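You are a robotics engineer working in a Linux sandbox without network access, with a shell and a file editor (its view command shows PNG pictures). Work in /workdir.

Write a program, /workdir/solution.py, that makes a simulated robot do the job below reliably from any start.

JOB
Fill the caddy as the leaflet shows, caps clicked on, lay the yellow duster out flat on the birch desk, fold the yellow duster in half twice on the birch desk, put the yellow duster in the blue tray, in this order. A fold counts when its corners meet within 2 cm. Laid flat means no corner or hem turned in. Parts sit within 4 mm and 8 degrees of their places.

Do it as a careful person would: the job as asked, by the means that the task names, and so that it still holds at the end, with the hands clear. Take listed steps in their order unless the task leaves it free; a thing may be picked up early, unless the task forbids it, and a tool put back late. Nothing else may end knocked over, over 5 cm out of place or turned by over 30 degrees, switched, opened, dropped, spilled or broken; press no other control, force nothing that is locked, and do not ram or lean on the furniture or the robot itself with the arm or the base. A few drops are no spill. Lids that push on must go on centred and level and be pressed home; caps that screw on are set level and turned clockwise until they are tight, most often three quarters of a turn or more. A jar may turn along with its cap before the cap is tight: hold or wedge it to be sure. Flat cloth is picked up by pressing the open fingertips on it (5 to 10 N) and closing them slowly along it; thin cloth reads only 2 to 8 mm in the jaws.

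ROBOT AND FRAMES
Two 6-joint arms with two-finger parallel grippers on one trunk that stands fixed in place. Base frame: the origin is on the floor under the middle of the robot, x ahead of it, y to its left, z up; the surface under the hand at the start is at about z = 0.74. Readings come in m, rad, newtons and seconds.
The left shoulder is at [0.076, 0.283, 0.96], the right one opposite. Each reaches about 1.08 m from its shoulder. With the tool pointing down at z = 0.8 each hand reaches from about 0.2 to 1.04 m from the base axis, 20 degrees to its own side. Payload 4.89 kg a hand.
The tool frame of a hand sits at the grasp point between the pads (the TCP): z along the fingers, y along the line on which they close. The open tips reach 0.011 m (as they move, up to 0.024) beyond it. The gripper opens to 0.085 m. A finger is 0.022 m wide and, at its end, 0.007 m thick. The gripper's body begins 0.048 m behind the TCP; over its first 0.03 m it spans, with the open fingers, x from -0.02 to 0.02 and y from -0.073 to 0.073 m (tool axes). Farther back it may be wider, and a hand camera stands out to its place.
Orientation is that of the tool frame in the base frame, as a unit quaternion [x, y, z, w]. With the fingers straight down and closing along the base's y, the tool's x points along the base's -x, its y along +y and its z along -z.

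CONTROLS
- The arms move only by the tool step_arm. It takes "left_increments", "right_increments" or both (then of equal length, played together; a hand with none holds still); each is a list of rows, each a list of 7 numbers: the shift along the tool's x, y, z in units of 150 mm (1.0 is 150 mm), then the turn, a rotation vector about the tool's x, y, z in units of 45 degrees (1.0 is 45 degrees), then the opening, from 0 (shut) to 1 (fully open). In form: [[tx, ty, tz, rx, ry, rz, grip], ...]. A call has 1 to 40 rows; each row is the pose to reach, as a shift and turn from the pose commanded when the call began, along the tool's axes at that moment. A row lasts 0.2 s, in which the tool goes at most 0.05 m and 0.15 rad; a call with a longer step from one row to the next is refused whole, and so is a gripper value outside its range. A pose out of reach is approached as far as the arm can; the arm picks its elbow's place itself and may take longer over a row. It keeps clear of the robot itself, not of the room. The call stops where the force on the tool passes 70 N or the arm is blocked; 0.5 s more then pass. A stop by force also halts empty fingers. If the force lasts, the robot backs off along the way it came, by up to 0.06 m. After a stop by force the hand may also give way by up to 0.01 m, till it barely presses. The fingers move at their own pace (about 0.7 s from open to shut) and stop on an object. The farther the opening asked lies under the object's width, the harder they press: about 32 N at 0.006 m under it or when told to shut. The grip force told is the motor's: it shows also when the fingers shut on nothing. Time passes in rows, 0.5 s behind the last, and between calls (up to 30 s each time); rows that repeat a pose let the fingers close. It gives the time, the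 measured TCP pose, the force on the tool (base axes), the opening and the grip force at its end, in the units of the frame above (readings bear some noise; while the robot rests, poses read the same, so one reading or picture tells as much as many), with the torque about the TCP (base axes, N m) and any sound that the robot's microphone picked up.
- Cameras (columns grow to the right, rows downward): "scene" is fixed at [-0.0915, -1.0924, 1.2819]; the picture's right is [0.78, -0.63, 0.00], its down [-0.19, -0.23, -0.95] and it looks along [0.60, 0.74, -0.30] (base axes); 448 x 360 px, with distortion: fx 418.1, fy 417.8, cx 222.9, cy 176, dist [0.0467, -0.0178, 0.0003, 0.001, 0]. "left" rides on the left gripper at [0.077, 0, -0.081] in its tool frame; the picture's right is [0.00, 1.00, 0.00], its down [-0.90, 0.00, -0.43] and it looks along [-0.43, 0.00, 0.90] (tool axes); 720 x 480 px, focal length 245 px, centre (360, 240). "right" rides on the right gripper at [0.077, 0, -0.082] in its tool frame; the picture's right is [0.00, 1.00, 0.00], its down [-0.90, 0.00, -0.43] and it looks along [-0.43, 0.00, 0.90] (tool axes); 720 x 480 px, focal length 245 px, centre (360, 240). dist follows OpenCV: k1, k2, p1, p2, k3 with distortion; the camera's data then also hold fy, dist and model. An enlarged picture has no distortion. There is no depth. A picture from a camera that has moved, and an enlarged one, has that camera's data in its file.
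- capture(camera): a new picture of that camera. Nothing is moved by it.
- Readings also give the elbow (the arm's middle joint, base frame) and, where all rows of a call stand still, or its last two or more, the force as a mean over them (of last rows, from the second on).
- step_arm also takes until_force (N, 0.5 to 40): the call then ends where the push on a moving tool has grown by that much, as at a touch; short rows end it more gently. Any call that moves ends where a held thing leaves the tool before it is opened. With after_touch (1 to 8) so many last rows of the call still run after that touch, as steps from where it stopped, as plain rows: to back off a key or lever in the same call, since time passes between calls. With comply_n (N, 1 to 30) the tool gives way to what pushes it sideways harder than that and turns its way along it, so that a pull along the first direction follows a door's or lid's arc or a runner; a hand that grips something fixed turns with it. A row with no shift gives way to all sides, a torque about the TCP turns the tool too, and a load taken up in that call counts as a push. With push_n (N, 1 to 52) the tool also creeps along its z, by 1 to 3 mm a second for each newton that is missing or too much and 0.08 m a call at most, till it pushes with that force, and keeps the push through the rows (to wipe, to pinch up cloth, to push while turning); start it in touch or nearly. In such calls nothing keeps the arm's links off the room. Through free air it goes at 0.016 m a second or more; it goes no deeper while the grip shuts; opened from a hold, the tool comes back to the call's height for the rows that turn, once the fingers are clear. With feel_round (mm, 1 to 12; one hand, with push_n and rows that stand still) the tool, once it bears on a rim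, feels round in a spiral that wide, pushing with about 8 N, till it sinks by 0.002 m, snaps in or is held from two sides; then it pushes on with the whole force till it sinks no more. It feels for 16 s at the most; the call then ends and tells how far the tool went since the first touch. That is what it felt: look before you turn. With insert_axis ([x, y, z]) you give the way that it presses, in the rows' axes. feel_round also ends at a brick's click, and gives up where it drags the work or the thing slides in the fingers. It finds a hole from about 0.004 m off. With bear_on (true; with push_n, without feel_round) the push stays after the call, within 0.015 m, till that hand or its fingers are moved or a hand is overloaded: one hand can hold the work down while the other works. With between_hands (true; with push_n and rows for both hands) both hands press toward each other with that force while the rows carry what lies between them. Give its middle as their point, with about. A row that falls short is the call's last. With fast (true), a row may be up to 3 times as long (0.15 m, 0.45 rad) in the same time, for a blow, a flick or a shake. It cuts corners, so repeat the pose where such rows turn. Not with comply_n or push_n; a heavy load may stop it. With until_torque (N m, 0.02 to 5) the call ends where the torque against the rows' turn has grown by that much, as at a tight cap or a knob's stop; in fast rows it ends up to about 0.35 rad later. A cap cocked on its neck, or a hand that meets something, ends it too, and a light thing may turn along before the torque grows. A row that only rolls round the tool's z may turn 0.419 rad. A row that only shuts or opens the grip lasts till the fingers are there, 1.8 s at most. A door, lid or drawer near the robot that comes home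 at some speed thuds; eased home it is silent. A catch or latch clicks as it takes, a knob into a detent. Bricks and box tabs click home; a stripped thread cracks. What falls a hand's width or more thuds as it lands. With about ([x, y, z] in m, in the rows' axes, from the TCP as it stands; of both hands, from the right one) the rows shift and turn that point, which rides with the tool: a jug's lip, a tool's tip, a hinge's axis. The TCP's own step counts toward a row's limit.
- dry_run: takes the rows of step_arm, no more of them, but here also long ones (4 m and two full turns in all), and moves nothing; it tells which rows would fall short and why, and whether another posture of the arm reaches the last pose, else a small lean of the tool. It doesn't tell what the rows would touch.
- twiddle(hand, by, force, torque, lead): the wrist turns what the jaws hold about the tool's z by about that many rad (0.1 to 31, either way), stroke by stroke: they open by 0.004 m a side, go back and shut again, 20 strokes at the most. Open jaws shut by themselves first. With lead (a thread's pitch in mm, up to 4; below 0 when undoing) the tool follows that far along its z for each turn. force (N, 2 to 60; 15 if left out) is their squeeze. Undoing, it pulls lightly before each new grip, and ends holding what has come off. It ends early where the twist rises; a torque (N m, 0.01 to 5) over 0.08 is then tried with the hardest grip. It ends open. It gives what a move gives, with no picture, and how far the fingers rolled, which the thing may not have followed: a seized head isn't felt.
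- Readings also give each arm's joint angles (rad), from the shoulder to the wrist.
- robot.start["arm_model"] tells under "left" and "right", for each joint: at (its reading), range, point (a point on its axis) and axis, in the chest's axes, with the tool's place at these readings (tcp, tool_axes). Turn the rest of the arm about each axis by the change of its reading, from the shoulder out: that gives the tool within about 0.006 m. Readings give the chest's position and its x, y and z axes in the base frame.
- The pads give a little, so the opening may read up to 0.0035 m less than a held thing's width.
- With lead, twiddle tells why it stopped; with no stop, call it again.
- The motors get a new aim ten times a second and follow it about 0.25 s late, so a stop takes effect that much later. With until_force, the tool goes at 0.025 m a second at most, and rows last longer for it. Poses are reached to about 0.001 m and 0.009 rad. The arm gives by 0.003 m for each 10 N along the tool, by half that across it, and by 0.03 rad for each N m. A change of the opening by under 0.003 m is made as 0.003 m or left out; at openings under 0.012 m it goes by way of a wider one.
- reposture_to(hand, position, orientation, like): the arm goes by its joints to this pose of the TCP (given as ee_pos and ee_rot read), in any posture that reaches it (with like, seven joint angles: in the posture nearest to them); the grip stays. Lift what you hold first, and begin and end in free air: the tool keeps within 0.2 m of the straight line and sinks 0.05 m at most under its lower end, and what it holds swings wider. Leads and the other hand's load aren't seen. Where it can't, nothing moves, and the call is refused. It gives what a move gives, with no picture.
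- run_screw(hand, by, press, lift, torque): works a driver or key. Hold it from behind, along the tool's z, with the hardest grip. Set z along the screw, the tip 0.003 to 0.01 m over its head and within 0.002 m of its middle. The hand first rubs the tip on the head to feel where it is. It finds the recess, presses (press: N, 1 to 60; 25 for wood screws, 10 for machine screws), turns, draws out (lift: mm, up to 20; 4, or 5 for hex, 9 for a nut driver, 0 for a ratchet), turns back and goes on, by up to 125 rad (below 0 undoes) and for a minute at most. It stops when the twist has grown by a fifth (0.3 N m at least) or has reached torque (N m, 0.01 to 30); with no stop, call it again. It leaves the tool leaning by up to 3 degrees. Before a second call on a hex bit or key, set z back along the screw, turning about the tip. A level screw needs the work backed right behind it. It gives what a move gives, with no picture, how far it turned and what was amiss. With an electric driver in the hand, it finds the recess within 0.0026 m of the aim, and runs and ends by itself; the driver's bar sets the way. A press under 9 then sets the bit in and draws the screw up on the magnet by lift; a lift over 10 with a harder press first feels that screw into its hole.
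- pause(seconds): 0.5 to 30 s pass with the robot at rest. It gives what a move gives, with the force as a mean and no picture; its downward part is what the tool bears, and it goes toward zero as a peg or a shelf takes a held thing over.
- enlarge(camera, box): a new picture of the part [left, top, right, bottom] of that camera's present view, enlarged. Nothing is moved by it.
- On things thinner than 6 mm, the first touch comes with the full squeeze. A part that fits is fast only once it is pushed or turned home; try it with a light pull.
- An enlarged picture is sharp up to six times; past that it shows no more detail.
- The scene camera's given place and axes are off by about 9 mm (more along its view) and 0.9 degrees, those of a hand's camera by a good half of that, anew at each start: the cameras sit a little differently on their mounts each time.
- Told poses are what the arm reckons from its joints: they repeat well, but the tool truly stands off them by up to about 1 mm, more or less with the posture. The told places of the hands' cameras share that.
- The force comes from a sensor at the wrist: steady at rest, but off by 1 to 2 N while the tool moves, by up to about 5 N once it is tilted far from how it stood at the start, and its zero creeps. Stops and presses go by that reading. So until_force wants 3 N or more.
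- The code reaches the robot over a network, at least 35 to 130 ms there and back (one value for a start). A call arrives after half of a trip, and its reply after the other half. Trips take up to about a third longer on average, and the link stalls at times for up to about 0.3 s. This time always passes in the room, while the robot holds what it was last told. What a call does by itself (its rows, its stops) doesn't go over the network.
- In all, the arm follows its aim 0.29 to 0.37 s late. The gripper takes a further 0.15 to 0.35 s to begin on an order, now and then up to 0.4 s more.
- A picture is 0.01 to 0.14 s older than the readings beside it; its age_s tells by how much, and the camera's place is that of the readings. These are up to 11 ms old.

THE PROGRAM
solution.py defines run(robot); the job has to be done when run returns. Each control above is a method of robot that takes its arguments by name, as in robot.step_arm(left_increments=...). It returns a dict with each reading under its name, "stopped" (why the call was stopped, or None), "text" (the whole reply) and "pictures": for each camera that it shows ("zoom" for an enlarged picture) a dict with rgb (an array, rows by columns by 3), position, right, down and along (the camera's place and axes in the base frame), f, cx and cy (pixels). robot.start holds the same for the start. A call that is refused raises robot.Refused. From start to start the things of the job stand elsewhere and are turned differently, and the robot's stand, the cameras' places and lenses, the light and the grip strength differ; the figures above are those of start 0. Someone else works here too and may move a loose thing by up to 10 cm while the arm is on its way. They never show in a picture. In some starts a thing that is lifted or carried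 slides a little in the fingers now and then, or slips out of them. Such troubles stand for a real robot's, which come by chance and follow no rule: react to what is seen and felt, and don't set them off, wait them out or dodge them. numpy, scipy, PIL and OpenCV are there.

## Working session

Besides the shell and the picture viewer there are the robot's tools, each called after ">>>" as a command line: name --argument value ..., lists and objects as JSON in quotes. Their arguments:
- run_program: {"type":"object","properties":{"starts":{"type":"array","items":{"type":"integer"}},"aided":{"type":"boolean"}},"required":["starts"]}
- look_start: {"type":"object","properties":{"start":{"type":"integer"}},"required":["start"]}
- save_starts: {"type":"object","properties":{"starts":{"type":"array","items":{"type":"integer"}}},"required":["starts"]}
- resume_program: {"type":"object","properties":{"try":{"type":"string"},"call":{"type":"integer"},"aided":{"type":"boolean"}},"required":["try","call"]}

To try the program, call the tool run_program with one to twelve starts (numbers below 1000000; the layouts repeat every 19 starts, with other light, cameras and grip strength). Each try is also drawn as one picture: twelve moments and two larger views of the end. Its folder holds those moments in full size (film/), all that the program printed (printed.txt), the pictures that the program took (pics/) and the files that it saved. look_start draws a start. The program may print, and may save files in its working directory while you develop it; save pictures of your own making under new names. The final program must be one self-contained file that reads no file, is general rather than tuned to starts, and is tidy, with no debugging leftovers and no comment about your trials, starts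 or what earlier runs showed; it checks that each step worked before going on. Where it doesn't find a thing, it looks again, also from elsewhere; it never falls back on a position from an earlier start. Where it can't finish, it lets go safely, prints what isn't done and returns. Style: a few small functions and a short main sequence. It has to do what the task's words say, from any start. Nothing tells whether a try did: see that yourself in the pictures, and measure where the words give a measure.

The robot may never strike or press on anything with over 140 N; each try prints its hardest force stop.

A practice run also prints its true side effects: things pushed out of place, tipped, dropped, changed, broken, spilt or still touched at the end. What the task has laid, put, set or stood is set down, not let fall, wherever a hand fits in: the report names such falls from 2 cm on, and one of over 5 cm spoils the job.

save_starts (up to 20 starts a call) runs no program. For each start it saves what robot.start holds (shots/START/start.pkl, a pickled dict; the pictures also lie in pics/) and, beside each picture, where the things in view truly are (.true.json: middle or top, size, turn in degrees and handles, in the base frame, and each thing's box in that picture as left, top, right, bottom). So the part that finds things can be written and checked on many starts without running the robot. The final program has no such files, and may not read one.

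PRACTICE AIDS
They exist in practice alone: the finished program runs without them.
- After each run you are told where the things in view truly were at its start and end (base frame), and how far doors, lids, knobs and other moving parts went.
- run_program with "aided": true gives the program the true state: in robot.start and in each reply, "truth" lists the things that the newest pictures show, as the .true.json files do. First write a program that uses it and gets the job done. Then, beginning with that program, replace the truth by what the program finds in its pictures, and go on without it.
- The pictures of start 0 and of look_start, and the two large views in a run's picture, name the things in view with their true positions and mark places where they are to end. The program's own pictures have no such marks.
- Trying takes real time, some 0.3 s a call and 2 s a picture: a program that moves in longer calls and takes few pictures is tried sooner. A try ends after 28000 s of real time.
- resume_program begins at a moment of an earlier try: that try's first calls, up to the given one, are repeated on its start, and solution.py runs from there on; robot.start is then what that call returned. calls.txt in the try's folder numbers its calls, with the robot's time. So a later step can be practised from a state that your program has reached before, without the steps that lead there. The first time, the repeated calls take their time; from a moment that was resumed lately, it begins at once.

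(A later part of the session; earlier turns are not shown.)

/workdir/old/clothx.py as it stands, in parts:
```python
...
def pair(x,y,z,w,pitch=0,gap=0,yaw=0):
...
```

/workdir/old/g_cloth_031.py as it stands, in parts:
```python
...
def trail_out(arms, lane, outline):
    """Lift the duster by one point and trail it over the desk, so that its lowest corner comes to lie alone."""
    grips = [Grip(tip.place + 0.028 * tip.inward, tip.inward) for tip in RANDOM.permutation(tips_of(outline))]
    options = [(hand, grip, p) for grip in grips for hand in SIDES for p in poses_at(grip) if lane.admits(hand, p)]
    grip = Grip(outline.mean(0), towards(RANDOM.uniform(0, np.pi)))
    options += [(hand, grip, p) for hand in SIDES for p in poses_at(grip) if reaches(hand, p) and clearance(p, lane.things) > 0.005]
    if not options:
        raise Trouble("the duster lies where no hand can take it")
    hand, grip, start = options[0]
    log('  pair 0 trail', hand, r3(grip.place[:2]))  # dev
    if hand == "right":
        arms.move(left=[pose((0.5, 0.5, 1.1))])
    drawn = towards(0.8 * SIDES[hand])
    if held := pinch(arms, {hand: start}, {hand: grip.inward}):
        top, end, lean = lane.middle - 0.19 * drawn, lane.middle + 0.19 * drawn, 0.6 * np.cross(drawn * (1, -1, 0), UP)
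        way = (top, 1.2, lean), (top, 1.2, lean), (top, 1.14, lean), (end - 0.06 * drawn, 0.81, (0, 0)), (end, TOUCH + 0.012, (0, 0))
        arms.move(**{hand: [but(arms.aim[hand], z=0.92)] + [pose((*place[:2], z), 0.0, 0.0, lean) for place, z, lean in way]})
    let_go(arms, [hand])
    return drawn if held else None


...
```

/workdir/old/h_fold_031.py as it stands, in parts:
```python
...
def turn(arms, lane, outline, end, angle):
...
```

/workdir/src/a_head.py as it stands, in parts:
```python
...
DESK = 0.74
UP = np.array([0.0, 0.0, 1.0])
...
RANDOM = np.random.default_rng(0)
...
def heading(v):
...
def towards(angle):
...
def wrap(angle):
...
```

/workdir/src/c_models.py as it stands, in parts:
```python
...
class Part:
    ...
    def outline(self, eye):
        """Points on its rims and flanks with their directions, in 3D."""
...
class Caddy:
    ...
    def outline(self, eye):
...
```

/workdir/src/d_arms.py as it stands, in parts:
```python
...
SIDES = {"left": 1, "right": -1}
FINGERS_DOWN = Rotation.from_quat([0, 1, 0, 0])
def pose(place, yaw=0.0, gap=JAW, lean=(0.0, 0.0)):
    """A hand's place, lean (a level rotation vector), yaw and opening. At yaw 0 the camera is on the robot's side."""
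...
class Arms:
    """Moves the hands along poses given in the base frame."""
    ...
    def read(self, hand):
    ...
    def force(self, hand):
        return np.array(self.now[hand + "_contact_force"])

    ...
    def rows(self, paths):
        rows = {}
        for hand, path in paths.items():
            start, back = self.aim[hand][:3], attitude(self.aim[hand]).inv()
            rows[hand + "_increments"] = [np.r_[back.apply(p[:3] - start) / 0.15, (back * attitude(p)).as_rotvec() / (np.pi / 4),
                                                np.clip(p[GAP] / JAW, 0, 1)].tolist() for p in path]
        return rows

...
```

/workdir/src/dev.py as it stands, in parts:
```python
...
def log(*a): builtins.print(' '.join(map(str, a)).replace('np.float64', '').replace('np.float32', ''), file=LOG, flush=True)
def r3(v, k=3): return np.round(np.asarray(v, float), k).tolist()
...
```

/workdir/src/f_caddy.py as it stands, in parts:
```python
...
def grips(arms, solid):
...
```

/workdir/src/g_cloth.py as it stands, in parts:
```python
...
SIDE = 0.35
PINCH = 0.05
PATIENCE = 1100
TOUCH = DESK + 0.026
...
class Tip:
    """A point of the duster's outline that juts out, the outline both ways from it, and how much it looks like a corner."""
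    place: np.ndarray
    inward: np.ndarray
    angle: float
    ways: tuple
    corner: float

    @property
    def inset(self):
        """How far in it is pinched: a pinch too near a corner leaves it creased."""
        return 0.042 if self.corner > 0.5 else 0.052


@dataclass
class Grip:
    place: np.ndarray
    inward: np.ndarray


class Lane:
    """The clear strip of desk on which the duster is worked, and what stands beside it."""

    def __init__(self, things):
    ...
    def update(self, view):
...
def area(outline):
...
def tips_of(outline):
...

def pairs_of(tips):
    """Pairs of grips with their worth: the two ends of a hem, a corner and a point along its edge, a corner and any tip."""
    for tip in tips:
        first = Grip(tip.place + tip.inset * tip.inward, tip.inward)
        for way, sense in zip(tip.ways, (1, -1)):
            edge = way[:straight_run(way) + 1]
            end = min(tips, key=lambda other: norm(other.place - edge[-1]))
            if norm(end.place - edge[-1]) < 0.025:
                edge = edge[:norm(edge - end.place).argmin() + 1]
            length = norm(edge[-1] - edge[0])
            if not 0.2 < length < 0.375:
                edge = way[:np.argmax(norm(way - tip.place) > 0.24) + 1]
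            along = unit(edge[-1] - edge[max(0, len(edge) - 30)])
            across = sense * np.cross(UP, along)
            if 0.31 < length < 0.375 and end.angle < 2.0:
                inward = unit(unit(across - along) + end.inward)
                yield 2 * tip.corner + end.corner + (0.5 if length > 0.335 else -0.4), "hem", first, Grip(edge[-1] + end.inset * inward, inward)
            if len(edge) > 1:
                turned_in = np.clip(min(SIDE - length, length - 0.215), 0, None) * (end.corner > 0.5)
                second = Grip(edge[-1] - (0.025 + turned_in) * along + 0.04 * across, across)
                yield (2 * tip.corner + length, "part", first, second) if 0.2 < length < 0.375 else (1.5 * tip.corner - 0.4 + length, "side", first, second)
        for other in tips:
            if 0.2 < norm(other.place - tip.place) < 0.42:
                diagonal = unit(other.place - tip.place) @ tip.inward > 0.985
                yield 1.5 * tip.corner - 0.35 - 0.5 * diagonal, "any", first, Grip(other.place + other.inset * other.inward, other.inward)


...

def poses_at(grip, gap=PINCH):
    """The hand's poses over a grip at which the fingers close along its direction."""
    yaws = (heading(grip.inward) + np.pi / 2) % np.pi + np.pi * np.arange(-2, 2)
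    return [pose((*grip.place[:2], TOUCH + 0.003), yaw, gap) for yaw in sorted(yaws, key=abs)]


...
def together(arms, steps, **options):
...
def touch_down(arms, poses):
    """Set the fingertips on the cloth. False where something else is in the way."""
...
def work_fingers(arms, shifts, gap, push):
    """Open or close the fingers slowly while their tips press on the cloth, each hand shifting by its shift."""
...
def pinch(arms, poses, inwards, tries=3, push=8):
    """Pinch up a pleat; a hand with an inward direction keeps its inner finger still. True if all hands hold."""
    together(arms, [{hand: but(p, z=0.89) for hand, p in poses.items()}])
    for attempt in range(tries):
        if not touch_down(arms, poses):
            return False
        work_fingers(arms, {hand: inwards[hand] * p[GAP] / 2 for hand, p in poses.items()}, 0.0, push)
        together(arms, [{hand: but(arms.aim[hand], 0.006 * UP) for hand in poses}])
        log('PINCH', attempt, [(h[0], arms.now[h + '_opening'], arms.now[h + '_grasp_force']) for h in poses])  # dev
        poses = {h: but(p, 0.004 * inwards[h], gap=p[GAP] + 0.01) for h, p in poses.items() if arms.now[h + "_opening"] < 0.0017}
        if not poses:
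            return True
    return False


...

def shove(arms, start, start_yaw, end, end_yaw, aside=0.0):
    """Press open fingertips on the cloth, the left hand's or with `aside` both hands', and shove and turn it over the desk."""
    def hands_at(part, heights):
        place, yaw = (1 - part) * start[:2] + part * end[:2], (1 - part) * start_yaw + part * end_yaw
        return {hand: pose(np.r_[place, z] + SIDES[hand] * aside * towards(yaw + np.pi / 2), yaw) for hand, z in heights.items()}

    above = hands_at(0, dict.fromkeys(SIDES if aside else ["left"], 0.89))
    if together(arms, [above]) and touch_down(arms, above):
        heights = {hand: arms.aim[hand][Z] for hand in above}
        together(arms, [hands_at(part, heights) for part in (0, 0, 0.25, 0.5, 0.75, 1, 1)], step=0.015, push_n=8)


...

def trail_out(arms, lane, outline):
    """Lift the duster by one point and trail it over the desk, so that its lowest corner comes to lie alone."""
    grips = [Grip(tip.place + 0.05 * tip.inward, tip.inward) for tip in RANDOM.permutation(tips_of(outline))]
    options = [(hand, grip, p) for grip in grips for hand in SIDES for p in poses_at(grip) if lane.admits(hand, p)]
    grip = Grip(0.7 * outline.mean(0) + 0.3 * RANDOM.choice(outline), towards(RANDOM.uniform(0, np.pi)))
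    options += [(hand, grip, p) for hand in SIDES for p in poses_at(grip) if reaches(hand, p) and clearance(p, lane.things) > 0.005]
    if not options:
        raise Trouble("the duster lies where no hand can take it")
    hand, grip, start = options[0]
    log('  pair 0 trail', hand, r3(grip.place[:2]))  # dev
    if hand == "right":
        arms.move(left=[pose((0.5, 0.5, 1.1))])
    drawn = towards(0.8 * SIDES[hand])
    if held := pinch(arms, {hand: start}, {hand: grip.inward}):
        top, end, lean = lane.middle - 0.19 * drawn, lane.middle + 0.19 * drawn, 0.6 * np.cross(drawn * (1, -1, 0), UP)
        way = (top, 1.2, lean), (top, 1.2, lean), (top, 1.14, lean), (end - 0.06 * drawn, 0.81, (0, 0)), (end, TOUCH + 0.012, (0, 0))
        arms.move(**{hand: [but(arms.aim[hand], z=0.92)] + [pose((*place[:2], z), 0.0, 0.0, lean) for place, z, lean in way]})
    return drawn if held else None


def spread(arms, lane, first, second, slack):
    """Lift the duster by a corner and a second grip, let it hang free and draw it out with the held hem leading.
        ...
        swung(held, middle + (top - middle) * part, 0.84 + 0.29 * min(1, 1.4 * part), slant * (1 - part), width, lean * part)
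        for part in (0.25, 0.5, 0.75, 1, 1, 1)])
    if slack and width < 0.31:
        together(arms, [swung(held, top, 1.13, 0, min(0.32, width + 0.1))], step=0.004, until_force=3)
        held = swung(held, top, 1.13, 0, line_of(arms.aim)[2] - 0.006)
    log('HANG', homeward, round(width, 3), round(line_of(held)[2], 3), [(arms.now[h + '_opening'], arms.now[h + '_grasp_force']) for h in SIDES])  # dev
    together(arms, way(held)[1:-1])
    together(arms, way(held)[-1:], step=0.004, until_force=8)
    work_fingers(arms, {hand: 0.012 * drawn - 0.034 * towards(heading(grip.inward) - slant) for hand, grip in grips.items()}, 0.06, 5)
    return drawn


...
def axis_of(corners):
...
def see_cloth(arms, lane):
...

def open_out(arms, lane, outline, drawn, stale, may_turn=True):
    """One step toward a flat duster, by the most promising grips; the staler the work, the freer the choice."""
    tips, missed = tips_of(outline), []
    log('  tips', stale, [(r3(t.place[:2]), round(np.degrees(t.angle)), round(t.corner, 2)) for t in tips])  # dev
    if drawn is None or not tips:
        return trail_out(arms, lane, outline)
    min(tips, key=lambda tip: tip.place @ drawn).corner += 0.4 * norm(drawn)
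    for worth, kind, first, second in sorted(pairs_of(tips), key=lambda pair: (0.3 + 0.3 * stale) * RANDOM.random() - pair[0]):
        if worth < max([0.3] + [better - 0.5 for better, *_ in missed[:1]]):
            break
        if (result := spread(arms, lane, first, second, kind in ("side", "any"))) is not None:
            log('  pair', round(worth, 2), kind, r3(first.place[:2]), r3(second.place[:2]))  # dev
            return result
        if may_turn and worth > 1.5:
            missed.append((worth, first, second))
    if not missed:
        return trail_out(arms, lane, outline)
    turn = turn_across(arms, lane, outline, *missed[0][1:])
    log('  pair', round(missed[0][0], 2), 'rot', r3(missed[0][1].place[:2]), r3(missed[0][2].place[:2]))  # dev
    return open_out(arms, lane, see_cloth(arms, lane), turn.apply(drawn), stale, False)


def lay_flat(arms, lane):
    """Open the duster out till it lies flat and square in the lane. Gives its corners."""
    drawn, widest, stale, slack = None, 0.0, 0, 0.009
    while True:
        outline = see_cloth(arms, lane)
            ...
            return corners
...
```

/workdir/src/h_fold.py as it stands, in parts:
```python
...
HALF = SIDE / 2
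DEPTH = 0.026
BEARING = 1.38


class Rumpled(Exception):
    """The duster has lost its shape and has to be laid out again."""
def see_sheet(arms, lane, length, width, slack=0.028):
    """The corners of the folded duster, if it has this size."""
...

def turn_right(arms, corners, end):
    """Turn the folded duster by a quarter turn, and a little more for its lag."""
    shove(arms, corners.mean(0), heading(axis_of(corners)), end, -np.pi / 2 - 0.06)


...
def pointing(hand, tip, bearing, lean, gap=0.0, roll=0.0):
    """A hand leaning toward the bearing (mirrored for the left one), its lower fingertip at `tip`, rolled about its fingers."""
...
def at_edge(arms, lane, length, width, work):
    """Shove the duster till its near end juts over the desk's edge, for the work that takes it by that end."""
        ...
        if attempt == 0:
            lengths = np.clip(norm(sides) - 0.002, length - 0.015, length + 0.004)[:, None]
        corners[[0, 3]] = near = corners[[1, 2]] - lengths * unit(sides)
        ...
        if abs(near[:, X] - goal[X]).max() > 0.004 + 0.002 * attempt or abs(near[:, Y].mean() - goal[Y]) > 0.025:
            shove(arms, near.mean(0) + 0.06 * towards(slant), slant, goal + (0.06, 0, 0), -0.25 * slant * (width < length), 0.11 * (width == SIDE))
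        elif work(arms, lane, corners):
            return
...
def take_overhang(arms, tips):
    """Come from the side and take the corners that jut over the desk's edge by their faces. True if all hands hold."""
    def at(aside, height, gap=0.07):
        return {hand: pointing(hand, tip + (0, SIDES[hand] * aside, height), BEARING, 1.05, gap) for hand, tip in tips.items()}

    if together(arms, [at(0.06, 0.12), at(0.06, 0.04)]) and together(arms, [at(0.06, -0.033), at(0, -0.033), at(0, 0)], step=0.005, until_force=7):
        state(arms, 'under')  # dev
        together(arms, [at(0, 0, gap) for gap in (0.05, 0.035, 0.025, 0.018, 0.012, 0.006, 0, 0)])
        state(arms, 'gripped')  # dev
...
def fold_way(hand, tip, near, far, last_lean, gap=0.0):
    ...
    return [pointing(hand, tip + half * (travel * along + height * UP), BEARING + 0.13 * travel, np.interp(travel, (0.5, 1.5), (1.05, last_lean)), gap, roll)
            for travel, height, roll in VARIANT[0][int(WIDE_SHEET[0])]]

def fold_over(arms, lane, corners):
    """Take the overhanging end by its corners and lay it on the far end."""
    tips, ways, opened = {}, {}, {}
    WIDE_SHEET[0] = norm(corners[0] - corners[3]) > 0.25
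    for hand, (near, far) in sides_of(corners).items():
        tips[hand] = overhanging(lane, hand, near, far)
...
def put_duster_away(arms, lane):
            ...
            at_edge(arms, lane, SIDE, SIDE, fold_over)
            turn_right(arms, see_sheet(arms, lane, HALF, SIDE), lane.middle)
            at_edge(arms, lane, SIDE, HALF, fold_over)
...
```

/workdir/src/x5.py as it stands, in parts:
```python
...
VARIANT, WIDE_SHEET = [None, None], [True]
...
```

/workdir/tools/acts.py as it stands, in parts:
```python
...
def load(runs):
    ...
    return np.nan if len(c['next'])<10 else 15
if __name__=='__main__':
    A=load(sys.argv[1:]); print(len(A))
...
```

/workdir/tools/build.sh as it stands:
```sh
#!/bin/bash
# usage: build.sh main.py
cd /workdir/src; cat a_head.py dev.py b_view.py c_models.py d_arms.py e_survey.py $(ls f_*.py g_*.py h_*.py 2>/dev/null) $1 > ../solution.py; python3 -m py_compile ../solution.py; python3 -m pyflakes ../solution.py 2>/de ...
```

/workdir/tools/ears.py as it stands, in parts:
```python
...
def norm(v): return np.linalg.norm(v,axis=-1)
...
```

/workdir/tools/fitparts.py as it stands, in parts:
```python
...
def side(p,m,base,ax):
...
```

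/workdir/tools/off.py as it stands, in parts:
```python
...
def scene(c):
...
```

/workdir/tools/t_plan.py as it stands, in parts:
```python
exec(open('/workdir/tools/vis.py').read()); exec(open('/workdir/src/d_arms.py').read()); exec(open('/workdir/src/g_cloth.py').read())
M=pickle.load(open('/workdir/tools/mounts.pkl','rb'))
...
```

```bash
cd /workdir && cp -r src old/src_038
python3 - <<'E'
import re
p='src/g_cloth.py'; s=open(p).read()
def rep(a,b,n=1):
    global s
    assert s.count(a)>=1,a
    s=s.replace(a,b)
rep('''PINCH = 0.05
''','''NIP, PINCH = 0.04, 0.05
''')
rep('''    corner: float

    @property
    def inset(self):
        """How far in it is pinched: a pinch too near a corner leaves it creased."""
        return 0.042 if self.corner > 0.5 else 0.052


@dataclass
class Grip:
    place: np.ndarray
    inward: np.ndarray
''','''    corner: float

    def inset(self, gap):
        """How far in it is pinched; the wide pinch reaches past a corner that is turned in."""
        return 0.033 if gap == NIP else 0.042 if self.corner > 0.5 else 0.052

    def grip(self, gap):
        return Grip(self.place + self.inset(gap) * self.inward, self.inward, gap)


@dataclass
class Grip:
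    """Where the cloth is pinched: a nip keeps to one layer of a heap, the wider pinch creases it less."""
    place: np.ndarray
    inward: np.ndarray
    gap: float = NIP
''')
rep('def pairs_of(tips):','def pairs_of(tips, gap):')
rep('first = Grip(tip.place + tip.inset * tip.inward, tip.inward)','first = tip.grip(gap)')
rep('''                yield 2 * tip.corner + end.corner + (0.5 if length > 0.335 else -0.4), "hem", first, Grip(edge[-1] + end.inset * inward, inward)
''','''                second = Grip(edge[-1] + end.inset(gap) * inward, inward, gap)
                yield 2 * tip.corner + end.corner + (0.5 if length > 0.335 else -0.4), "hem", first, second
''')
rep('''                second = Grip(edge[-1] - (0.025 + turned_in) * along + 0.04 * across, across)
                yield (2 * tip.corner + length, "part", first, second) if 0.2 < length < 0.375 else (1.5 * tip.corner - 0.4 + length, "side", first, second)
''','''                second = Grip(edge[-1] - (gap / 2 + turned_in) * along + (gap - 0.01) * across, across, gap)
                worth, kind = (2 * tip.corner, "part") if 0.2 < length < 0.375 else (1.5 * tip.corner - 0.4, "side")
                yield worth + length, kind, first, second
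''')
rep('first, Grip(other.place + other.inset * other.inward, other.inward)','first, other.grip(gap)')
rep('def poses_at(grip, gap=PINCH):','def poses_at(grip):')
rep('TOUCH + 0.003), yaw, gap) for yaw','TOUCH + 0.003), yaw, grip.gap) for yaw')
rep('Grip(tip.place + 0.05 * tip.inward, tip.inward) for tip in RANDOM','Grip(tip.place + 0.028 * tip.inward, tip.inward) for tip in RANDOM')
rep('''    work_fingers(arms, {hand: 0.012 * drawn - 0.034 * towards(heading(grip.inward) - slant) for hand, grip in grips.items()}, 0.06, 5)
''','''    outward = {hand: -(first.gap / 2 + 0.009) * towards(heading(grip.inward) - slant) for hand, grip in grips.items()}
    work_fingers(arms, {hand: 0.012 * drawn + outward[hand] for hand in grips}, first.gap + 0.01, 5)
''')
a=s.index('def shove('); b=s.index('def trail_out(')
s=s[:a]+'''def shove(arms, start, start_yaw, end, end_yaw, aside=None):
    """Press open fingertips on the cloth and shove and turn it over the desk.

    The left hand does it alone, or it stands `aside` from the middle, in axes that turn along, and the right one opposite.
    """
    def hands_at(part, heights):
        place, yaw = (1 - part) * start[:2] + part * end[:2], (1 - part) * start_yaw + part * end_yaw
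        offset = Rotation.from_rotvec(UP * yaw).apply(aside or (0, 0, 0))
        return {hand: pose(np.r_[place, z] + SIDES[hand] * offset, yaw) for hand, z in heights.items()}

    above = hands_at(0, dict.fromkeys(SIDES if aside else ["left"], 0.89))
    if together(arms, [above]) and touch_down(arms, above):
        heights = {hand: arms.aim[hand][Z] for hand in above}
        parts = np.linspace(0, 1, 2 + int(abs(end_yaw - start_yaw) / 0.13))
        together(arms, [hands_at(part, heights) for part in (0, *parts, 1)], step=0.015, push_n=8)


def turn_across(arms, lane, outline, first, second):
    """Shove the duster to the lane's middle and turn it till the grips lie side by side.

    Gives the turn, or None where it is too small for two hands.
    """
    angle = -wrap(2 * heading(first.place - second.place) - np.pi) / 2
    contour = outline[:, :2].astype(np.float32)
    moments = cv2.moments(contour)
    middle = np.array([moments["m10"], moments["m01"]]) / moments["m00"]
    if all(cv2.pointPolygonTest(contour, middle + out * towards((np.pi - angle) / 2)[:2], False) > 0 for out in (-0.15, 0.15)):
        shove(arms, middle, -angle / 2, lane.middle, angle / 2, (0, 0.1, 0))
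        return Rotation.from_rotvec(UP * angle)


'''+s[b:]
a=s.index('def open_out('); b=s.index('def lay_flat(')
s=s[:a]+'''def open_out(arms, lane, outline, drawn, stale, may_turn=True):
    """One step toward a flat duster, by the most promising grips; the staler the work, the freer the choice."""
    tips, gap = tips_of(outline), PINCH if area(outline) > 0.7 * SIDE ** 2 else NIP
    log('  tips', stale, [(r3(t.place[:2]), round(np.degrees(t.angle)), round(t.corner, 2)) for t in tips])  # dev
    if drawn is None or not tips:
        return trail_out(arms, lane, outline)
    min(tips, key=lambda tip: tip.place @ drawn).corner += 0.4 * norm(drawn)
    pairs = sorted((pair for pair in pairs_of(tips, gap) if pair[0] > 0.3), key=lambda pair: (0.3 + 0.3 * stale) * RANDOM.random() - pair[0])
    for worth, kind, first, second in pairs:
        if may_turn and pairs[0][0] > max(2, worth + 0.5):
            may_turn = False
            if (turn := turn_across(arms, lane, outline, *pairs[0][2:])) is not None:
                log('  pair', round(pairs[0][0], 2), 'rot', r3(pairs[0][2].place[:2]), r3(pairs[0][3].place[:2]))  # dev
                return open_out(arms, lane, see_cloth(arms, lane), turn.apply(drawn), stale, False)
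        if (result := spread(arms, lane, first, second, kind in ("side", "any"))) is not None:
            log('  pair', round(worth, 2), kind, r3(first.place[:2]), r3(second.place[:2]))  # dev
            return result
    return trail_out(arms, lane, outline)


'''+s[b:]
open(p,'w').write(s)

p='src/h_fold.py'; s=open(p).read()
rep('''BEARING = 1.38
''','''BEARING = 1.38
# The fingertips' way over a fold, in halves of its span: travel and height, and the hand's roll.
FOLD_WAY = (0.292, 0.357, 0.45), (0.584, 0.714, 0.9), (0.981, 0.97, 1.5), (1.28, 0.755, 1.85), (1.596, 0.52, 2.2), (1.888, 0.261, 2.55)
''')
rep('in VARIANT[0][int(WIDE_SHEET[0])]]','in FOLD_WAY]')
rep('''    WIDE_SHEET[0] = norm(corners[0] - corners[3]) > 0.25
''','')
rep('''def turn_right(arms, corners, end):
    """Turn the folded duster by a quarter turn, and a little more for its lag."""
    shove(arms, corners.mean(0), heading(axis_of(corners)), end, -np.pi / 2 - 0.06)
''','''def turn_right(arms, corners, end, aside=None):
    """Turn the folded duster by a quarter turn."""
    shove(arms, corners.mean(0), heading(axis_of(corners)), end, -np.pi / 2, aside)
''')
rep('length - 0.015, length + 0.004','length - 0.006, length + 0.004')
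rep('''            shove(arms, near.mean(0) + 0.06 * towards(slant), slant, goal + (0.06, 0, 0), -0.25 * slant * (width < length), 0.11 * (width == SIDE))
''','''            aside = (0, 0.11, 0) if width == SIDE else None
            shove(arms, near.mean(0) + 0.06 * towards(slant), slant, goal + (0.06, 0, 0), -0.25 * slant * (width < length), aside)
''')
rep('''        return {hand: pointing(hand, tip + (0, SIDES[hand] * aside, height), BEARING, 1.05, gap) for hand, tip in tips.items()}
''','''        return {hand: pointing(hand, tip + (-0.004 * (height != 0), SIDES[hand] * aside, height), BEARING, 1.05, gap) for hand, tip in tips.items()}
''')
rep('turn_right(arms, see_sheet(arms, lane, HALF, SIDE), lane.middle)','turn_right(arms, see_sheet(arms, lane, HALF, SIDE), lane.middle, (-0.055, 0.085, 0))')
open(p,'w').write(s)
E
sed -n '/^def fold_way/,/^def see_tray/p' src/h_fold.py; cat src/f_caddy.py src/e_survey.py
```

```text
def fold_way(hand, tip, near, far, last_lean, gap=0.0):
    """The poses that carry a fingertip from the near end of a side to over the far end, the hand rolling with the cloth."""
    along = unit(far - near)
    half = (far + near - 2 * tip) @ along / 2
    return [pointing(hand, tip + half * (travel * along + height * UP), BEARING + 0.13 * travel, np.interp(travel, (0.5, 1.5), (1.05, last_lean)), gap, roll)
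            for travel, height, roll in FOLD_WAY]


def fold_over(arms, lane, corners):
    """Take the overhanging end by its corners and lay it on the far end."""
    tips, ways, opened = {}, {}, {}
    for hand, (near, far) in sides_of(corners).items():
        tips[hand] = overhanging(lane, hand, near, far)
        for lean in np.arange(1.05, 0.3, -0.1):
            ways[hand], last = fold_way(hand, tips[hand], near, far, lean), fold_way(hand, tips[hand], near, far, lean, 0.02)[-1]
            opened[hand] = [last, last, but(backed(last, 0.025), (0.005, SIDES[hand] * 0.02, 0))]
            if min(clearance(p, [lane, *lane.things]) for p in ways[hand][2:] + opened[hand]) > 0.008:
                break
        log('LEAN', hand, round(lean, 2))  # dev
    if not take_overhang(arms, tips):
        return False
    arms.move(**ways, step=0.025)
    state(arms, 'laid')  # dev
    arms.move(**opened, step=0.01)
    return True


def see_tray(arms):
BOARD = DESK + 0.006
FLOOR = DESK + 0.005
CARRY = 0.88
GRIPS = {MISTER: 0.058, TUBE: 0.055, BRUSH: 0.058, BLOWER: 0.055, BLUE_CAP: 0.017, GREEN_CAP: 0.014}
SEATS = {BLUE_CAP: (MISTER, 0.082, 0.094), GREEN_CAP: (TUBE, 0.072, 0.081)}
ORDER = MISTER, TUBE, BLUE_CAP, GREEN_CAP, BRUSH, BLOWER
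SPINS = np.linspace(-np.pi, np.pi, 36, endpoint=False)


@dataclass
class Bench:
    """Where the caddy and its parts were last seen."""
    caddy: Caddy
    loose: dict
    placed: dict
    views: list

    def things(self, *but_for):
        return [self.caddy] + [part for solid, part in {**self.loose, **self.placed}.items() if solid not in but_for]


@dataclass
class Fingers:
    """The fingers, as something that hides what lies behind it."""
    hand_pose: np.ndarray

    def holds(self, points):
        x, y, z = np.moveaxis((points - self.hand_pose[:3]) @ attitude(self.hand_pose).as_matrix(), -1, 0)
        return (abs(x) < 0.014) & (abs(y) > self.hand_pose[GAP] / 2 - 0.002) & (z < 0.026)


def tipping(start, end):
    """The least rotation that takes one direction to the other."""
    normal = np.cross(start, end) + (1e-9, 0, 0)
    return Rotation.from_rotvec(unit(normal) * np.arctan2(norm(normal), start @ end))


def holding(held, foot, axis, spin, gap):
    """The hand's pose at which a part, given in the tool's frame, has this foot and axis."""
    turn = tipping(UP, axis) * Rotation.from_rotvec(UP * spin) * tipping(FINGERS_DOWN.apply(held.axis), UP) * FINGERS_DOWN
    return pose_of(foot - turn.apply(held.foot), turn, gap)


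def carried(hand_pose, held):
    return Part(held.solid, hand_pose[:3] + attitude(hand_pose).apply(held.foot), attitude(hand_pose).apply(held.axis))


def in_hand(hand_pose, part):
    back = attitude(hand_pose).inv()
    return Part(part.solid, back.apply(part.foot - hand_pose[:3]), back.apply(part.axis))


def backed(hand_pose, by):
    return but(hand_pose, -by * attitude(hand_pose).apply(UP))


def lifted(hand_pose, z):
    return but(hand_pose, z=max(hand_pose[Z], z))


def room(hand_pose, things, ground):
    """How clear the hand is, up to 12 mm, of the things and the ground, here and on its way in."""
    if norm(hand_pose[3:5]) > 1.0 or not all(reaches("left", p) for p in (hand_pose, backed(hand_pose, 0.06), but(hand_pose, z=0.96))):
        return -1.0
    balls = hand_shape(hand_pose[GAP])
    above = (hand_pose[Z] + attitude(hand_pose).apply(balls[:, :3])[:, Z] - balls[:, 3]).min() - ground
    return min(0.012, 3 * (above - 0.001), *(clearance(backed(hand_pose, by), things) for by in (0, 0.03, 0.06)))


def plan_grasp(part, things):
    """The best pose to take a part at, such that the hand can then hold it upright or, failing that, level."""
    solid, ground, options = part.solid, max(part.hull()[:, Z].min(), DESK), []
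    gap = 2 * solid.radii.max() + 0.016
    level = GRIPS[solid] if part.tilt < 2.2 else solid.length - GRIPS[solid]
    leans = (0.0, 0.3, 0.55) if part.tilt < 0.5 else (0.4, 0.65, 0.9, 1.6) if part.tilt < 2.2 else (2.25, 2.45)
    for lean in {*leans, *np.negative(leans)}:
        for depth in (0.012, 0.018) if part.tilt > 0.5 else (0.012,):
            axis = np.array([np.sin(lean), 0, -np.cos(lean)])
            held = Part(solid, depth * UP - level * axis, axis)
            for spin in SPINS:
                grasp = holding(held, part.foot, part.axis, spin, gap)
                uneven = abs(attitude(grasp).apply([0, 1, 0])[Z])
                if uneven < 0.3:
                    cost = 0.01 * abs(lean) + 0.004 * norm(grasp[3:5]) + 0.01 * uneven + 0.3 * depth + 0.0005 * abs(grasp[YAW])
                    options.append((room(grasp, things, ground) - cost - 0.005 * (abs(lean) > 1), grasp))
    worth, grasp = max(options, key=lambda option: option[0])
    log('grasp', solid.name, round(worth, 4), r3(grasp), round(room(grasp, things, ground), 4))  # dev
    return grasp if room(grasp, things, ground) > 0 else None


def plan_spin(held, foot, things, liked):
    """The spin about the upright at which the hand has most room to set the held part's foot there, and that room."""
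    gap = 2 * held.solid.radii.max() + 0.012
    worths = [room(holding(held, foot, UP, spin, gap), things, DESK) - 0.002 * abs(wrap(spin - liked)) for spin in SPINS]
    return SPINS[np.argmax(worths)], max(worths)


def settled(part, views, others):
    """A part that is nearly upright stands on the desk or on the board."""
    if part.tilt > 0.13:
        return part
    foot = np.r_[part.middle[:2], BOARD if part.foot[Z] > DESK + 0.003 else DESK]
    return refine(Part(part.solid, foot, UP), views, others, (0.01, 0.01, 0, 0, 0, 0), (3, 2, 1))[0]


def walk_round(arms, middle, z, size):
    """Three views of what lies at `middle`, from all round."""
    views = []
    for yaw in np.array([2.0, 0, -2.0]) * (1 if arms.aim["left"][YAW] > 0 else -1):
        arms.move(left=[lifted(arms.aim["left"], z), pose(np.r_[middle[:2], z] - 0.02 * towards(yaw), yaw)])
        views.append(arms.look_at(middle, size))
    return views


def look_closely(arms, bench, solid):
    """Look at a loose part from near by. Where it isn't there, search the desk again."""
    for attempt in range(8):
        if expected := bench.loose.get(solid):
            views = walk_round(arms, expected.middle, 0.92, 0.2)
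            explain(views, bench.things(solid))
            if part := find_part(solid, views, bench.things(solid), expected):
                compare('close', part); keep(views, solid, bench)  # dev
                bench.loose[solid] = settled(part, views, bench.things(solid))
                compare('settled', bench.loose[solid])  # dev
                return bench.loose[solid]
        survey(arms, bench, attempt)
    raise Trouble(f"the {solid.name} wasn't found")


def take(arms, bench, part):
    """Grasp a part and lift it. Gives it in the tool's frame, or None."""
    solid, grasp = part.solid, plan_grasp(part, bench.things(part.solid))
    if grasp is None:
        raise Trouble(f"there is no room to take the {solid.name}")
    over = backed(grasp, solid.length - GRIPS[solid] + 0.045)
    arms.move(left=[lifted(arms.aim["left"], 0.92), lifted(over, 0.92), over, over])
    seen, rating = rated(part, [arms.look_at(part.middle, 0.15)], bench.things(solid), reaches=(2, 1))
    log('still', round(rating, 2), r3((seen.middle - part.middle) * 1e3, 1))  # dev
    if rating < 0.7:
        return None
    if not arms.move(left=[grasp], step=0.005, until_force=5):
        arms.move(left=[backed(arms.aim["left"], 0.004)])
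    here = arms.aim["left"]
    if norm(here[:3] - grasp[:3]) < 0.009:
        arms.move(left=[but(here, gap=2 * solid.radius(GRIPS[solid]) + 0.004), but(here, gap=0.0), but(here, gap=0.0)])
        held = in_hand(arms.read("left"), part)
        if grips(arms, solid):
            arms.move(left=[but(here, 0.03 * UP, gap=0.0)], step=0.012)
            del bench.loose[solid]
            return Part(solid, held.foot * (1, 0, 1), unit(held.axis * (1, 0, 1)))
    arms.move(left=[but(here, gap=grasp[GAP]), but(here, gap=grasp[GAP]), over])
    return None


def grips(arms, solid):
    return arms.now["left_opening"] > 0.8 * solid.radius(GRIPS[solid])


def carry(arms, held, goal):
    """Carry the held part to high over the goal. False if it was lost on the way."""
    start = arms.aim["left"]
    height = max(p[Z] + CARRY - carried(p, held).hull()[:, Z].min() for p in (start, goal))
    arms.move(left=[lifted(start, height), lifted(goal, height), lifted(goal, height)], step=0.035)
    return grips(arms, held.solid)


def lower(arms, goal, early):
    """Sink to the goal, the last part slowly and only till a touch. Gives the height that is left."""
    arms.move(left=[but(goal, early * UP)] * 2, step=0.02)
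    arms.move(left=[but(goal, -0.004 * UP)], step=0.003, until_force=4)
    return arms.read("left")[Z] - goal[Z]


def release(arms, solid):
    eased = but(arms.aim["left"], z=arms.read("left")[Z] + 0.0005)
    opened = but(eased, gap=2 * solid.radii.max() + 0.012)
    away = backed(opened, solid.length - GRIPS[solid] + 0.03)
    arms.move(left=[eased, eased, opened, opened, away, lifted(away, 0.92)], step=0.03)


def free_spot(bench, held, liked):
    """A bare place on the desk where the held part can be stood, and the hand's pose for it."""
    spots = np.stack(np.meshgrid(np.arange(0.5, 0.76, 0.02), np.arange(0.1, 0.63, 0.02), [DESK]), -1).reshape(-1, 3)
    ring = spots[:, None] + np.array([0.035 * towards(angle) for angle in SPINS[::4]] + [np.zeros(3)])
    bare = np.max([view.shows("birch", ring) for view in bench.views], axis=0).min(1) == 1
    distances = np.min([thing.distance(spots + 0.02 * UP) for thing in bench.things()], axis=0)
    worths = np.minimum(distances, 0.1) - 0.1 * norm(spots - bench.caddy.middle) - ~bare
    for foot in spots[np.argsort(-worths)[:10]]:
        spin, worth = plan_spin(held, foot, bench.things(), liked)
        if worth > 0:
            break
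    return holding(held, foot, UP, spin, 0.0)


def stand_up(arms, bench, held):
    """Stand the held part on the desk. One that the hand can't hold upright is laid on its side, to be taken anew."""
    flank = np.cross(held.axis, (0, -np.sign(held.axis[X]), 0))
    lying = Part(held.solid, held.middle - flank * held.solid.radii.max(), flank)
    goal = free_spot(bench, held, 0.0) if held.axis[Z] < -0.3 else free_spot(bench, lying, np.sign(held.axis[X]) * np.pi / 2)
    log('spot', r3(goal))  # dev
    if carry(arms, held, goal):
        lower(arms, but(goal, -0.004 * UP), 0.03)
        bench.loose[held.solid] = carried(arms.aim["left"], held)
        release(arms, held.solid)


def home(bench, solid):
    """Where the part's foot belongs, and how deep that is under the rim that it has to pass."""
    if solid in SEATS:
        owner, seat, rim = SEATS[solid]
        return bench.placed[owner].at(seat), rim - seat
    return np.r_[bench.caddy.at(HOLES[solid][0])[:2], FLOOR], CADDY_TOP - FLOOR


def track_caddy(bench, views, hiding=()):
    """Fit the caddy anew; what stands in it goes with it."""
    old, others = bench.caddy, [*bench.placed.values(), *bench.loose.values(), *hiding]
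    new, met = refine(old, views, others, (0.01, 0.01, 0, 0, 0, 0.1), (5, 4, 3, 2, 1.2, 0.8))
    compare(f'tracked {met:.2f}', new)  # dev
    if met < 0.5:
        new = find_caddy(views[-1], (0.02, 0.02, 0, 0, 0, 0.2), hiding) or old
    turn = Rotation.from_rotvec(UP * (new.yaw - old.yaw))
    if norm(new.hull() - old.hull()).max() > 0.002:
        bench.placed = {s: Part(s, new.middle + turn.apply(p.foot - old.middle), turn.apply(p.axis)) for s, p in bench.placed.items()}
    bench.caddy = new


def fit_in(arms, bench, held):
    """Put the held part into its hole or, if it is a cap, press it on till it snaps. False if it is still in the hand."""
    solid = held.solid
    spin, _ = plan_spin(held, home(bench, solid)[0], bench.things(), bench.caddy.yaw + np.pi)
    if not carry(arms, held, holding(held, home(bench, solid)[0], UP, spin, 0.0)):
        return True
    here = arms.read("left")
    track_caddy(bench, [view := arms.look_at(bench.caddy.middle, 0.3)], [Fingers(here), carried(here, held)])
    compare('reckoned', carried(here, held)); picture(view, 'hover', [bench.caddy, carried(here, held)], [Fingers(here)])  # dev
    foot, depth = home(bench, solid)
    goal = holding(held, foot, UP, spin, 0.0)
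    arms.move(left=[lifted(goal, here[Z])])
    arms.snapped = False
    short = lower(arms, goal, depth + 0.02)
    log('SHORT', solid.name, round(1000 * short, 1))  # dev
    if short > depth - 0.002 and not arms.snapped:
        arms.move(left=[arms.aim["left"]] * 3, push_n=10, feel_round=4, insert_axis=attitude(goal).inv().apply(-UP).tolist())
        log('SHORT', solid.name, round(1000 * (arms.read('left')[Z] - goal[Z]), 1))  # dev
        if arms.read("left")[Z] - goal[Z] > short - 0.003 and not arms.snapped:
            return False
    for deeper in (0.009, 0.015):
        if solid in CAPS and not arms.snapped:
            arms.move(left=[but(arms.aim["left"], z=goal[Z] - deeper)], step=0.002, until_force=30)
            log('SHORT', solid.name, round(1000 * (arms.read('left')[Z] - goal[Z]), 1), arms.force('left'))  # dev
    bench.placed[solid] = Part(solid, foot, UP)
    release(arms, solid)
    return True


def check_caddy(arms, bench):
    """Look at the caddy from all round. What doesn't sit in its place counts as loose again."""
    views = walk_round(arms, bench.caddy.middle + 0.04 * UP, 0.95, 0.22)
    track_caddy(bench, views)
    capped = [SEATS[cap][0] for cap in CAPS if cap in bench.placed]
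    for solid in [solid for solid in ORDER if solid in bench.placed and solid not in capped]:
        part, rating = rated(bench.placed.pop(solid), views, bench.things(), slack=(0.004,) * 3 + (0.05,) * 3)
        foot = home(bench, solid)[0]
        compare(f'placed {rating:.2f} {r3((part.foot - foot) * 1e3, 1)}', part)  # dev
        if rating > 0.6 and norm(part.foot - foot) < 0.005 and part.tilt < 0.15:
            bench.placed[solid] = Part(solid, part.foot + part.axis * (foot[Z] - part.foot[Z]), part.axis)
        else:
            bench.loose[solid] = part
    picture(views[1], 'check', bench.things())  # dev


def fill_caddy(arms, bench):
    for attempt in range(16):
        in_the_way = [solid for solid, part in bench.loose.items() if bench.caddy.distance(part.hull()).min() < 0.01]
        waiting = [solid for solid in ORDER if solid not in bench.placed]
        if not waiting:
            return
        part = look_closely(arms, bench, (in_the_way + waiting)[0])
        if held := take(arms, bench, part):
            if part.tilt > 0.5 or part.solid is not waiting[0] or not fit_in(arms, bench, held):
                stand_up(arms, bench, held)
            if part.tilt < 0.5 or in_the_way:
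                check_caddy(arms, bench)
    raise Trouble("the caddy couldn't be filled")


# ---------------------------------------------------------------- filling the caddy

WIDE = [150, 0, 570, 280]
LOOKOUTS = (0.59, 0.41), (0.6, 0.55), (0.57, 0.28), (0.7, 0.4), (0.5, 0.47), (0.62, 0.12)


def park(arms, y=-0.4):
    arms.move(right=[but(arms.aim["right"], z=max(arms.aim["right"][Z], 0.85)), pose((0.5, y, 1.05))])


def circle(arms, middle, turn=0.0):
    """Three views from high up, of the desk round `middle`."""
    views = []
    for yaw in (1.4 + turn, turn, turn - 1.4):
        place = np.r_[middle[:2], 1.11] - 0.05 * towards(yaw)
        arms.move(left=[but(arms.aim["left"], z=max(arms.aim["left"][Z], 0.95)), pose(place, yaw)])
        views.append(arms.look(WIDE))
    return views


def meet_caddy(arms):
    """Learn the desk's colour, find the caddy and, on it, how the camera sits on the hand."""
    for middle in ((0.62, 0.35), (0.62, 0.15), (0.6, 0.55), (0.66, 0.35)):
        arms.move(left=[pose((*middle, 1.12))])
        view = arms.look([120, 0, 600, 320])
        desk = view.colours_at(np.c_[RANDOM.uniform((0.47, 0.0), (0.85, 0.55), (3000, 2)), np.full(3000, DESK)])
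        View.birch = np.median(desk[(desk[:, 0] > 1.05 * desk[:, 2]) & (desk[:, 2] > 0.5 * desk[:, 1])], axis=0)
        caddy = find_caddy(view, (0.02, 0.02, 0.02, 0, 0, 0.2))
        if caddy:
            views = []
            for z, yaw in ((1.04, 1.3), (0.92, 1.6), (0.92, 0.0), (0.92, -1.6), (1.04, -1.3)):
                arms.move(left=[pose((*caddy.middle[:2], z), yaw)] * 2)
                views.append(arms.look_at(caddy.middle, 0.21))
            if caddy := calibrate(views):
                return caddy
    raise Trouble("the caddy wasn't found")


def explain(views, things):
    for view in views:
        for thing in things:
            if isinstance(thing, Caddy):
                view.explain(thing.hull(0.006), ("dark", "brown"))
            else:
                view.explain(thing.hull(0.002), {*thing.solid.paints, "dark"} - {None})


def survey(arms, bench, attempt=0):
    """Find all parts that are not yet in the caddy; each attempt looks from elsewhere."""
    views = bench.views = circle(arms, LOOKOUTS[attempt % len(LOOKOUTS)], 0.4 * (attempt % 2))
    bench.loose.clear()
    explain(views, bench.things())
    for solid in (BLOWER, MISTER, TUBE, BRUSH, BLUE_CAP, GREEN_CAP):
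        if solid not in bench.placed and (part := find_part(solid, views, bench.things())):
            bench.loose[solid] = part
            explain(views, [part])
            compare('survey', part)  # dev
```

```bash
cd /workdir && python3 - <<'E'
p='src/h_fold.py'; s=open(p).read()
a=s.index('    def at(aside, height, gap=0.07):'); b=s.index("        state(arms, 'under')")
s=s[:a]+'''    def at(out=0.0, aside=0.0, height=0.0, gap=0.07):
        return {hand: pointing(hand, tip + (-out, SIDES[hand] * aside, height), BEARING, 1.05, gap) for hand, tip in tips.items()}

    above, under = [at(0.004, 0.06, 0.12), at(0.004, 0.06, 0.04)], [at(0.004, 0.06, -0.033), at(0.004, 0, -0.033), at()]
    if together(arms, above) and together(arms, under, step=0.005, until_force=7):
'''+s[b:]
s=s.replace('[at(0, 0, gap) for gap in','[at(gap=gap) for gap in')
open(p,'w').write(s)
E
sed -i 's/^PATIENCE = .*/PATIENCE = 880/' src/g_cloth.py; bash tools/build.sh z_main.py; cat > tools/smoke.py <<'E'
exec(open('/workdir/tools/off.py').read())
import collections
class Fake:
    def __init__(s):
        s.P={'left':(np.array([.5,.3,1.1]),FINGERS_DOWN),'right':(np.array([.5,-.3,1.1]),FINGERS_DOWN)}; s.g={'left':.085,'right':.085}; s.t=0; s.start=s.reply()
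    def reply(s):
        r={'t':s.t,'stopped':None,'text':''}
        for h,(p,R) in s.P.items(): r.update({h+'_ee_pos':p.tolist(),h+'_ee_rot':R.as_quat().tolist(),h+'_opening':max(s.g[h],.002),h+'_contact_force':[0,0,0],h+'_grasp_force':0})
        return r
    def step_arm(s,**k):
        for h in SIDES:
            if h+'_increments' in k:
                rows=np.array(k[h+'_increments']); assert 1<=len(rows)<=40
                d=np.diff(np.vstack([np.zeros(3),rows[:,:3]*.15]),axis=0); assert norm(d).max()<=.0501,norm(d).max()
                Rs=Rotation.from_rotvec(np.vstack([np.zeros(3),rows[:,3:6]*np.pi/4])); assert (Rs[:-1].inv()*Rs[1:]).magnitude().max()<=.1501
                p,R=s.P[h]; s.P[h]=(p+R.apply(rows[-1,:3]*.15),R*Rs[-1]); s.g[h]=rows[-1,6]*.085; n=len(rows)
        s.t+=.2*n+.5; return s.reply()
kinds=collections.Counter(); said=[]
def log(*a):
    if a[0].startswith('  pair'): said.append(a[2] if len(a)>2 and a[0]=='  pair' else 'trail')
def state(*a): pass
def gaps(*a): pass
if __name__=='__main__':
  for c in load(sys.argv[1:])[::2]:
    if not os.path.exists(f"{c['dir']}/o{c['k']}.pkl"): continue
    lane,o,v=scene(c); arms=Arms(Fake()); see_cloth=lambda a,l:o; said.clear()
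    open_out(arms,lane,o,towards(0),0); kinds[tuple(said)]+=1
  print(kinds)
  sq=lambda a,b,x0:np.array([[x0,.06-b/2,DESK],[x0+a,.06-b/2,DESK],[x0+a,.06+b/2,DESK],[x0,.06+b/2,DESK]])
  arms=Arms(Fake()); print(fold_over(arms,lane,sq(.35,.35,lane.edge-.021)),arms.now['t'])
  turn_right(arms,sq(.175,.35,.55),lane.middle,(-0.055,0.085,0)); print(arms.aim,arms.now['t'])
  turn_right(arms,sq(.175,.175,.55),lane.middle); print(arms.aim,arms.now['t'])
  see_sheet=lambda *a:sq(.35,.35,.45)
  try: at_edge(arms,lane,SIDE,SIDE,fold_over)
  except Rumpled: print('ok')
E
python3 tools/smoke.py 038
```

```text
Counter({('any',): 19, ('side',): 15, ('trail',): 12, ('hem',): 8, ('part',): 7, ('rot', 'side'): 2, ('rot', 'hem'): 1, ('rot', 'part'): 1})
True 19.700000000000003
{'left': array([ 0.705     ,  0.125     ,  0.751     ,  0.        ,  0.        ,
       -1.57079633,  0.085     ]), 'right': array([ 0.535     ,  0.015     ,  0.751     ,  0.        ,  0.        ,
       -1.57079633,  0.085     ])} 32.800000000000004
{'left': array([ 0.62      ,  0.07      ,  0.751     ,  0.        ,  0.        ,
       -1.57079633,  0.085     ]), 'right': array([ 0.535     ,  0.015     ,  0.751     ,  0.        ,  0.        ,
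       -1.57079633,  0.085     ])} 42.800000000000004
ok
```

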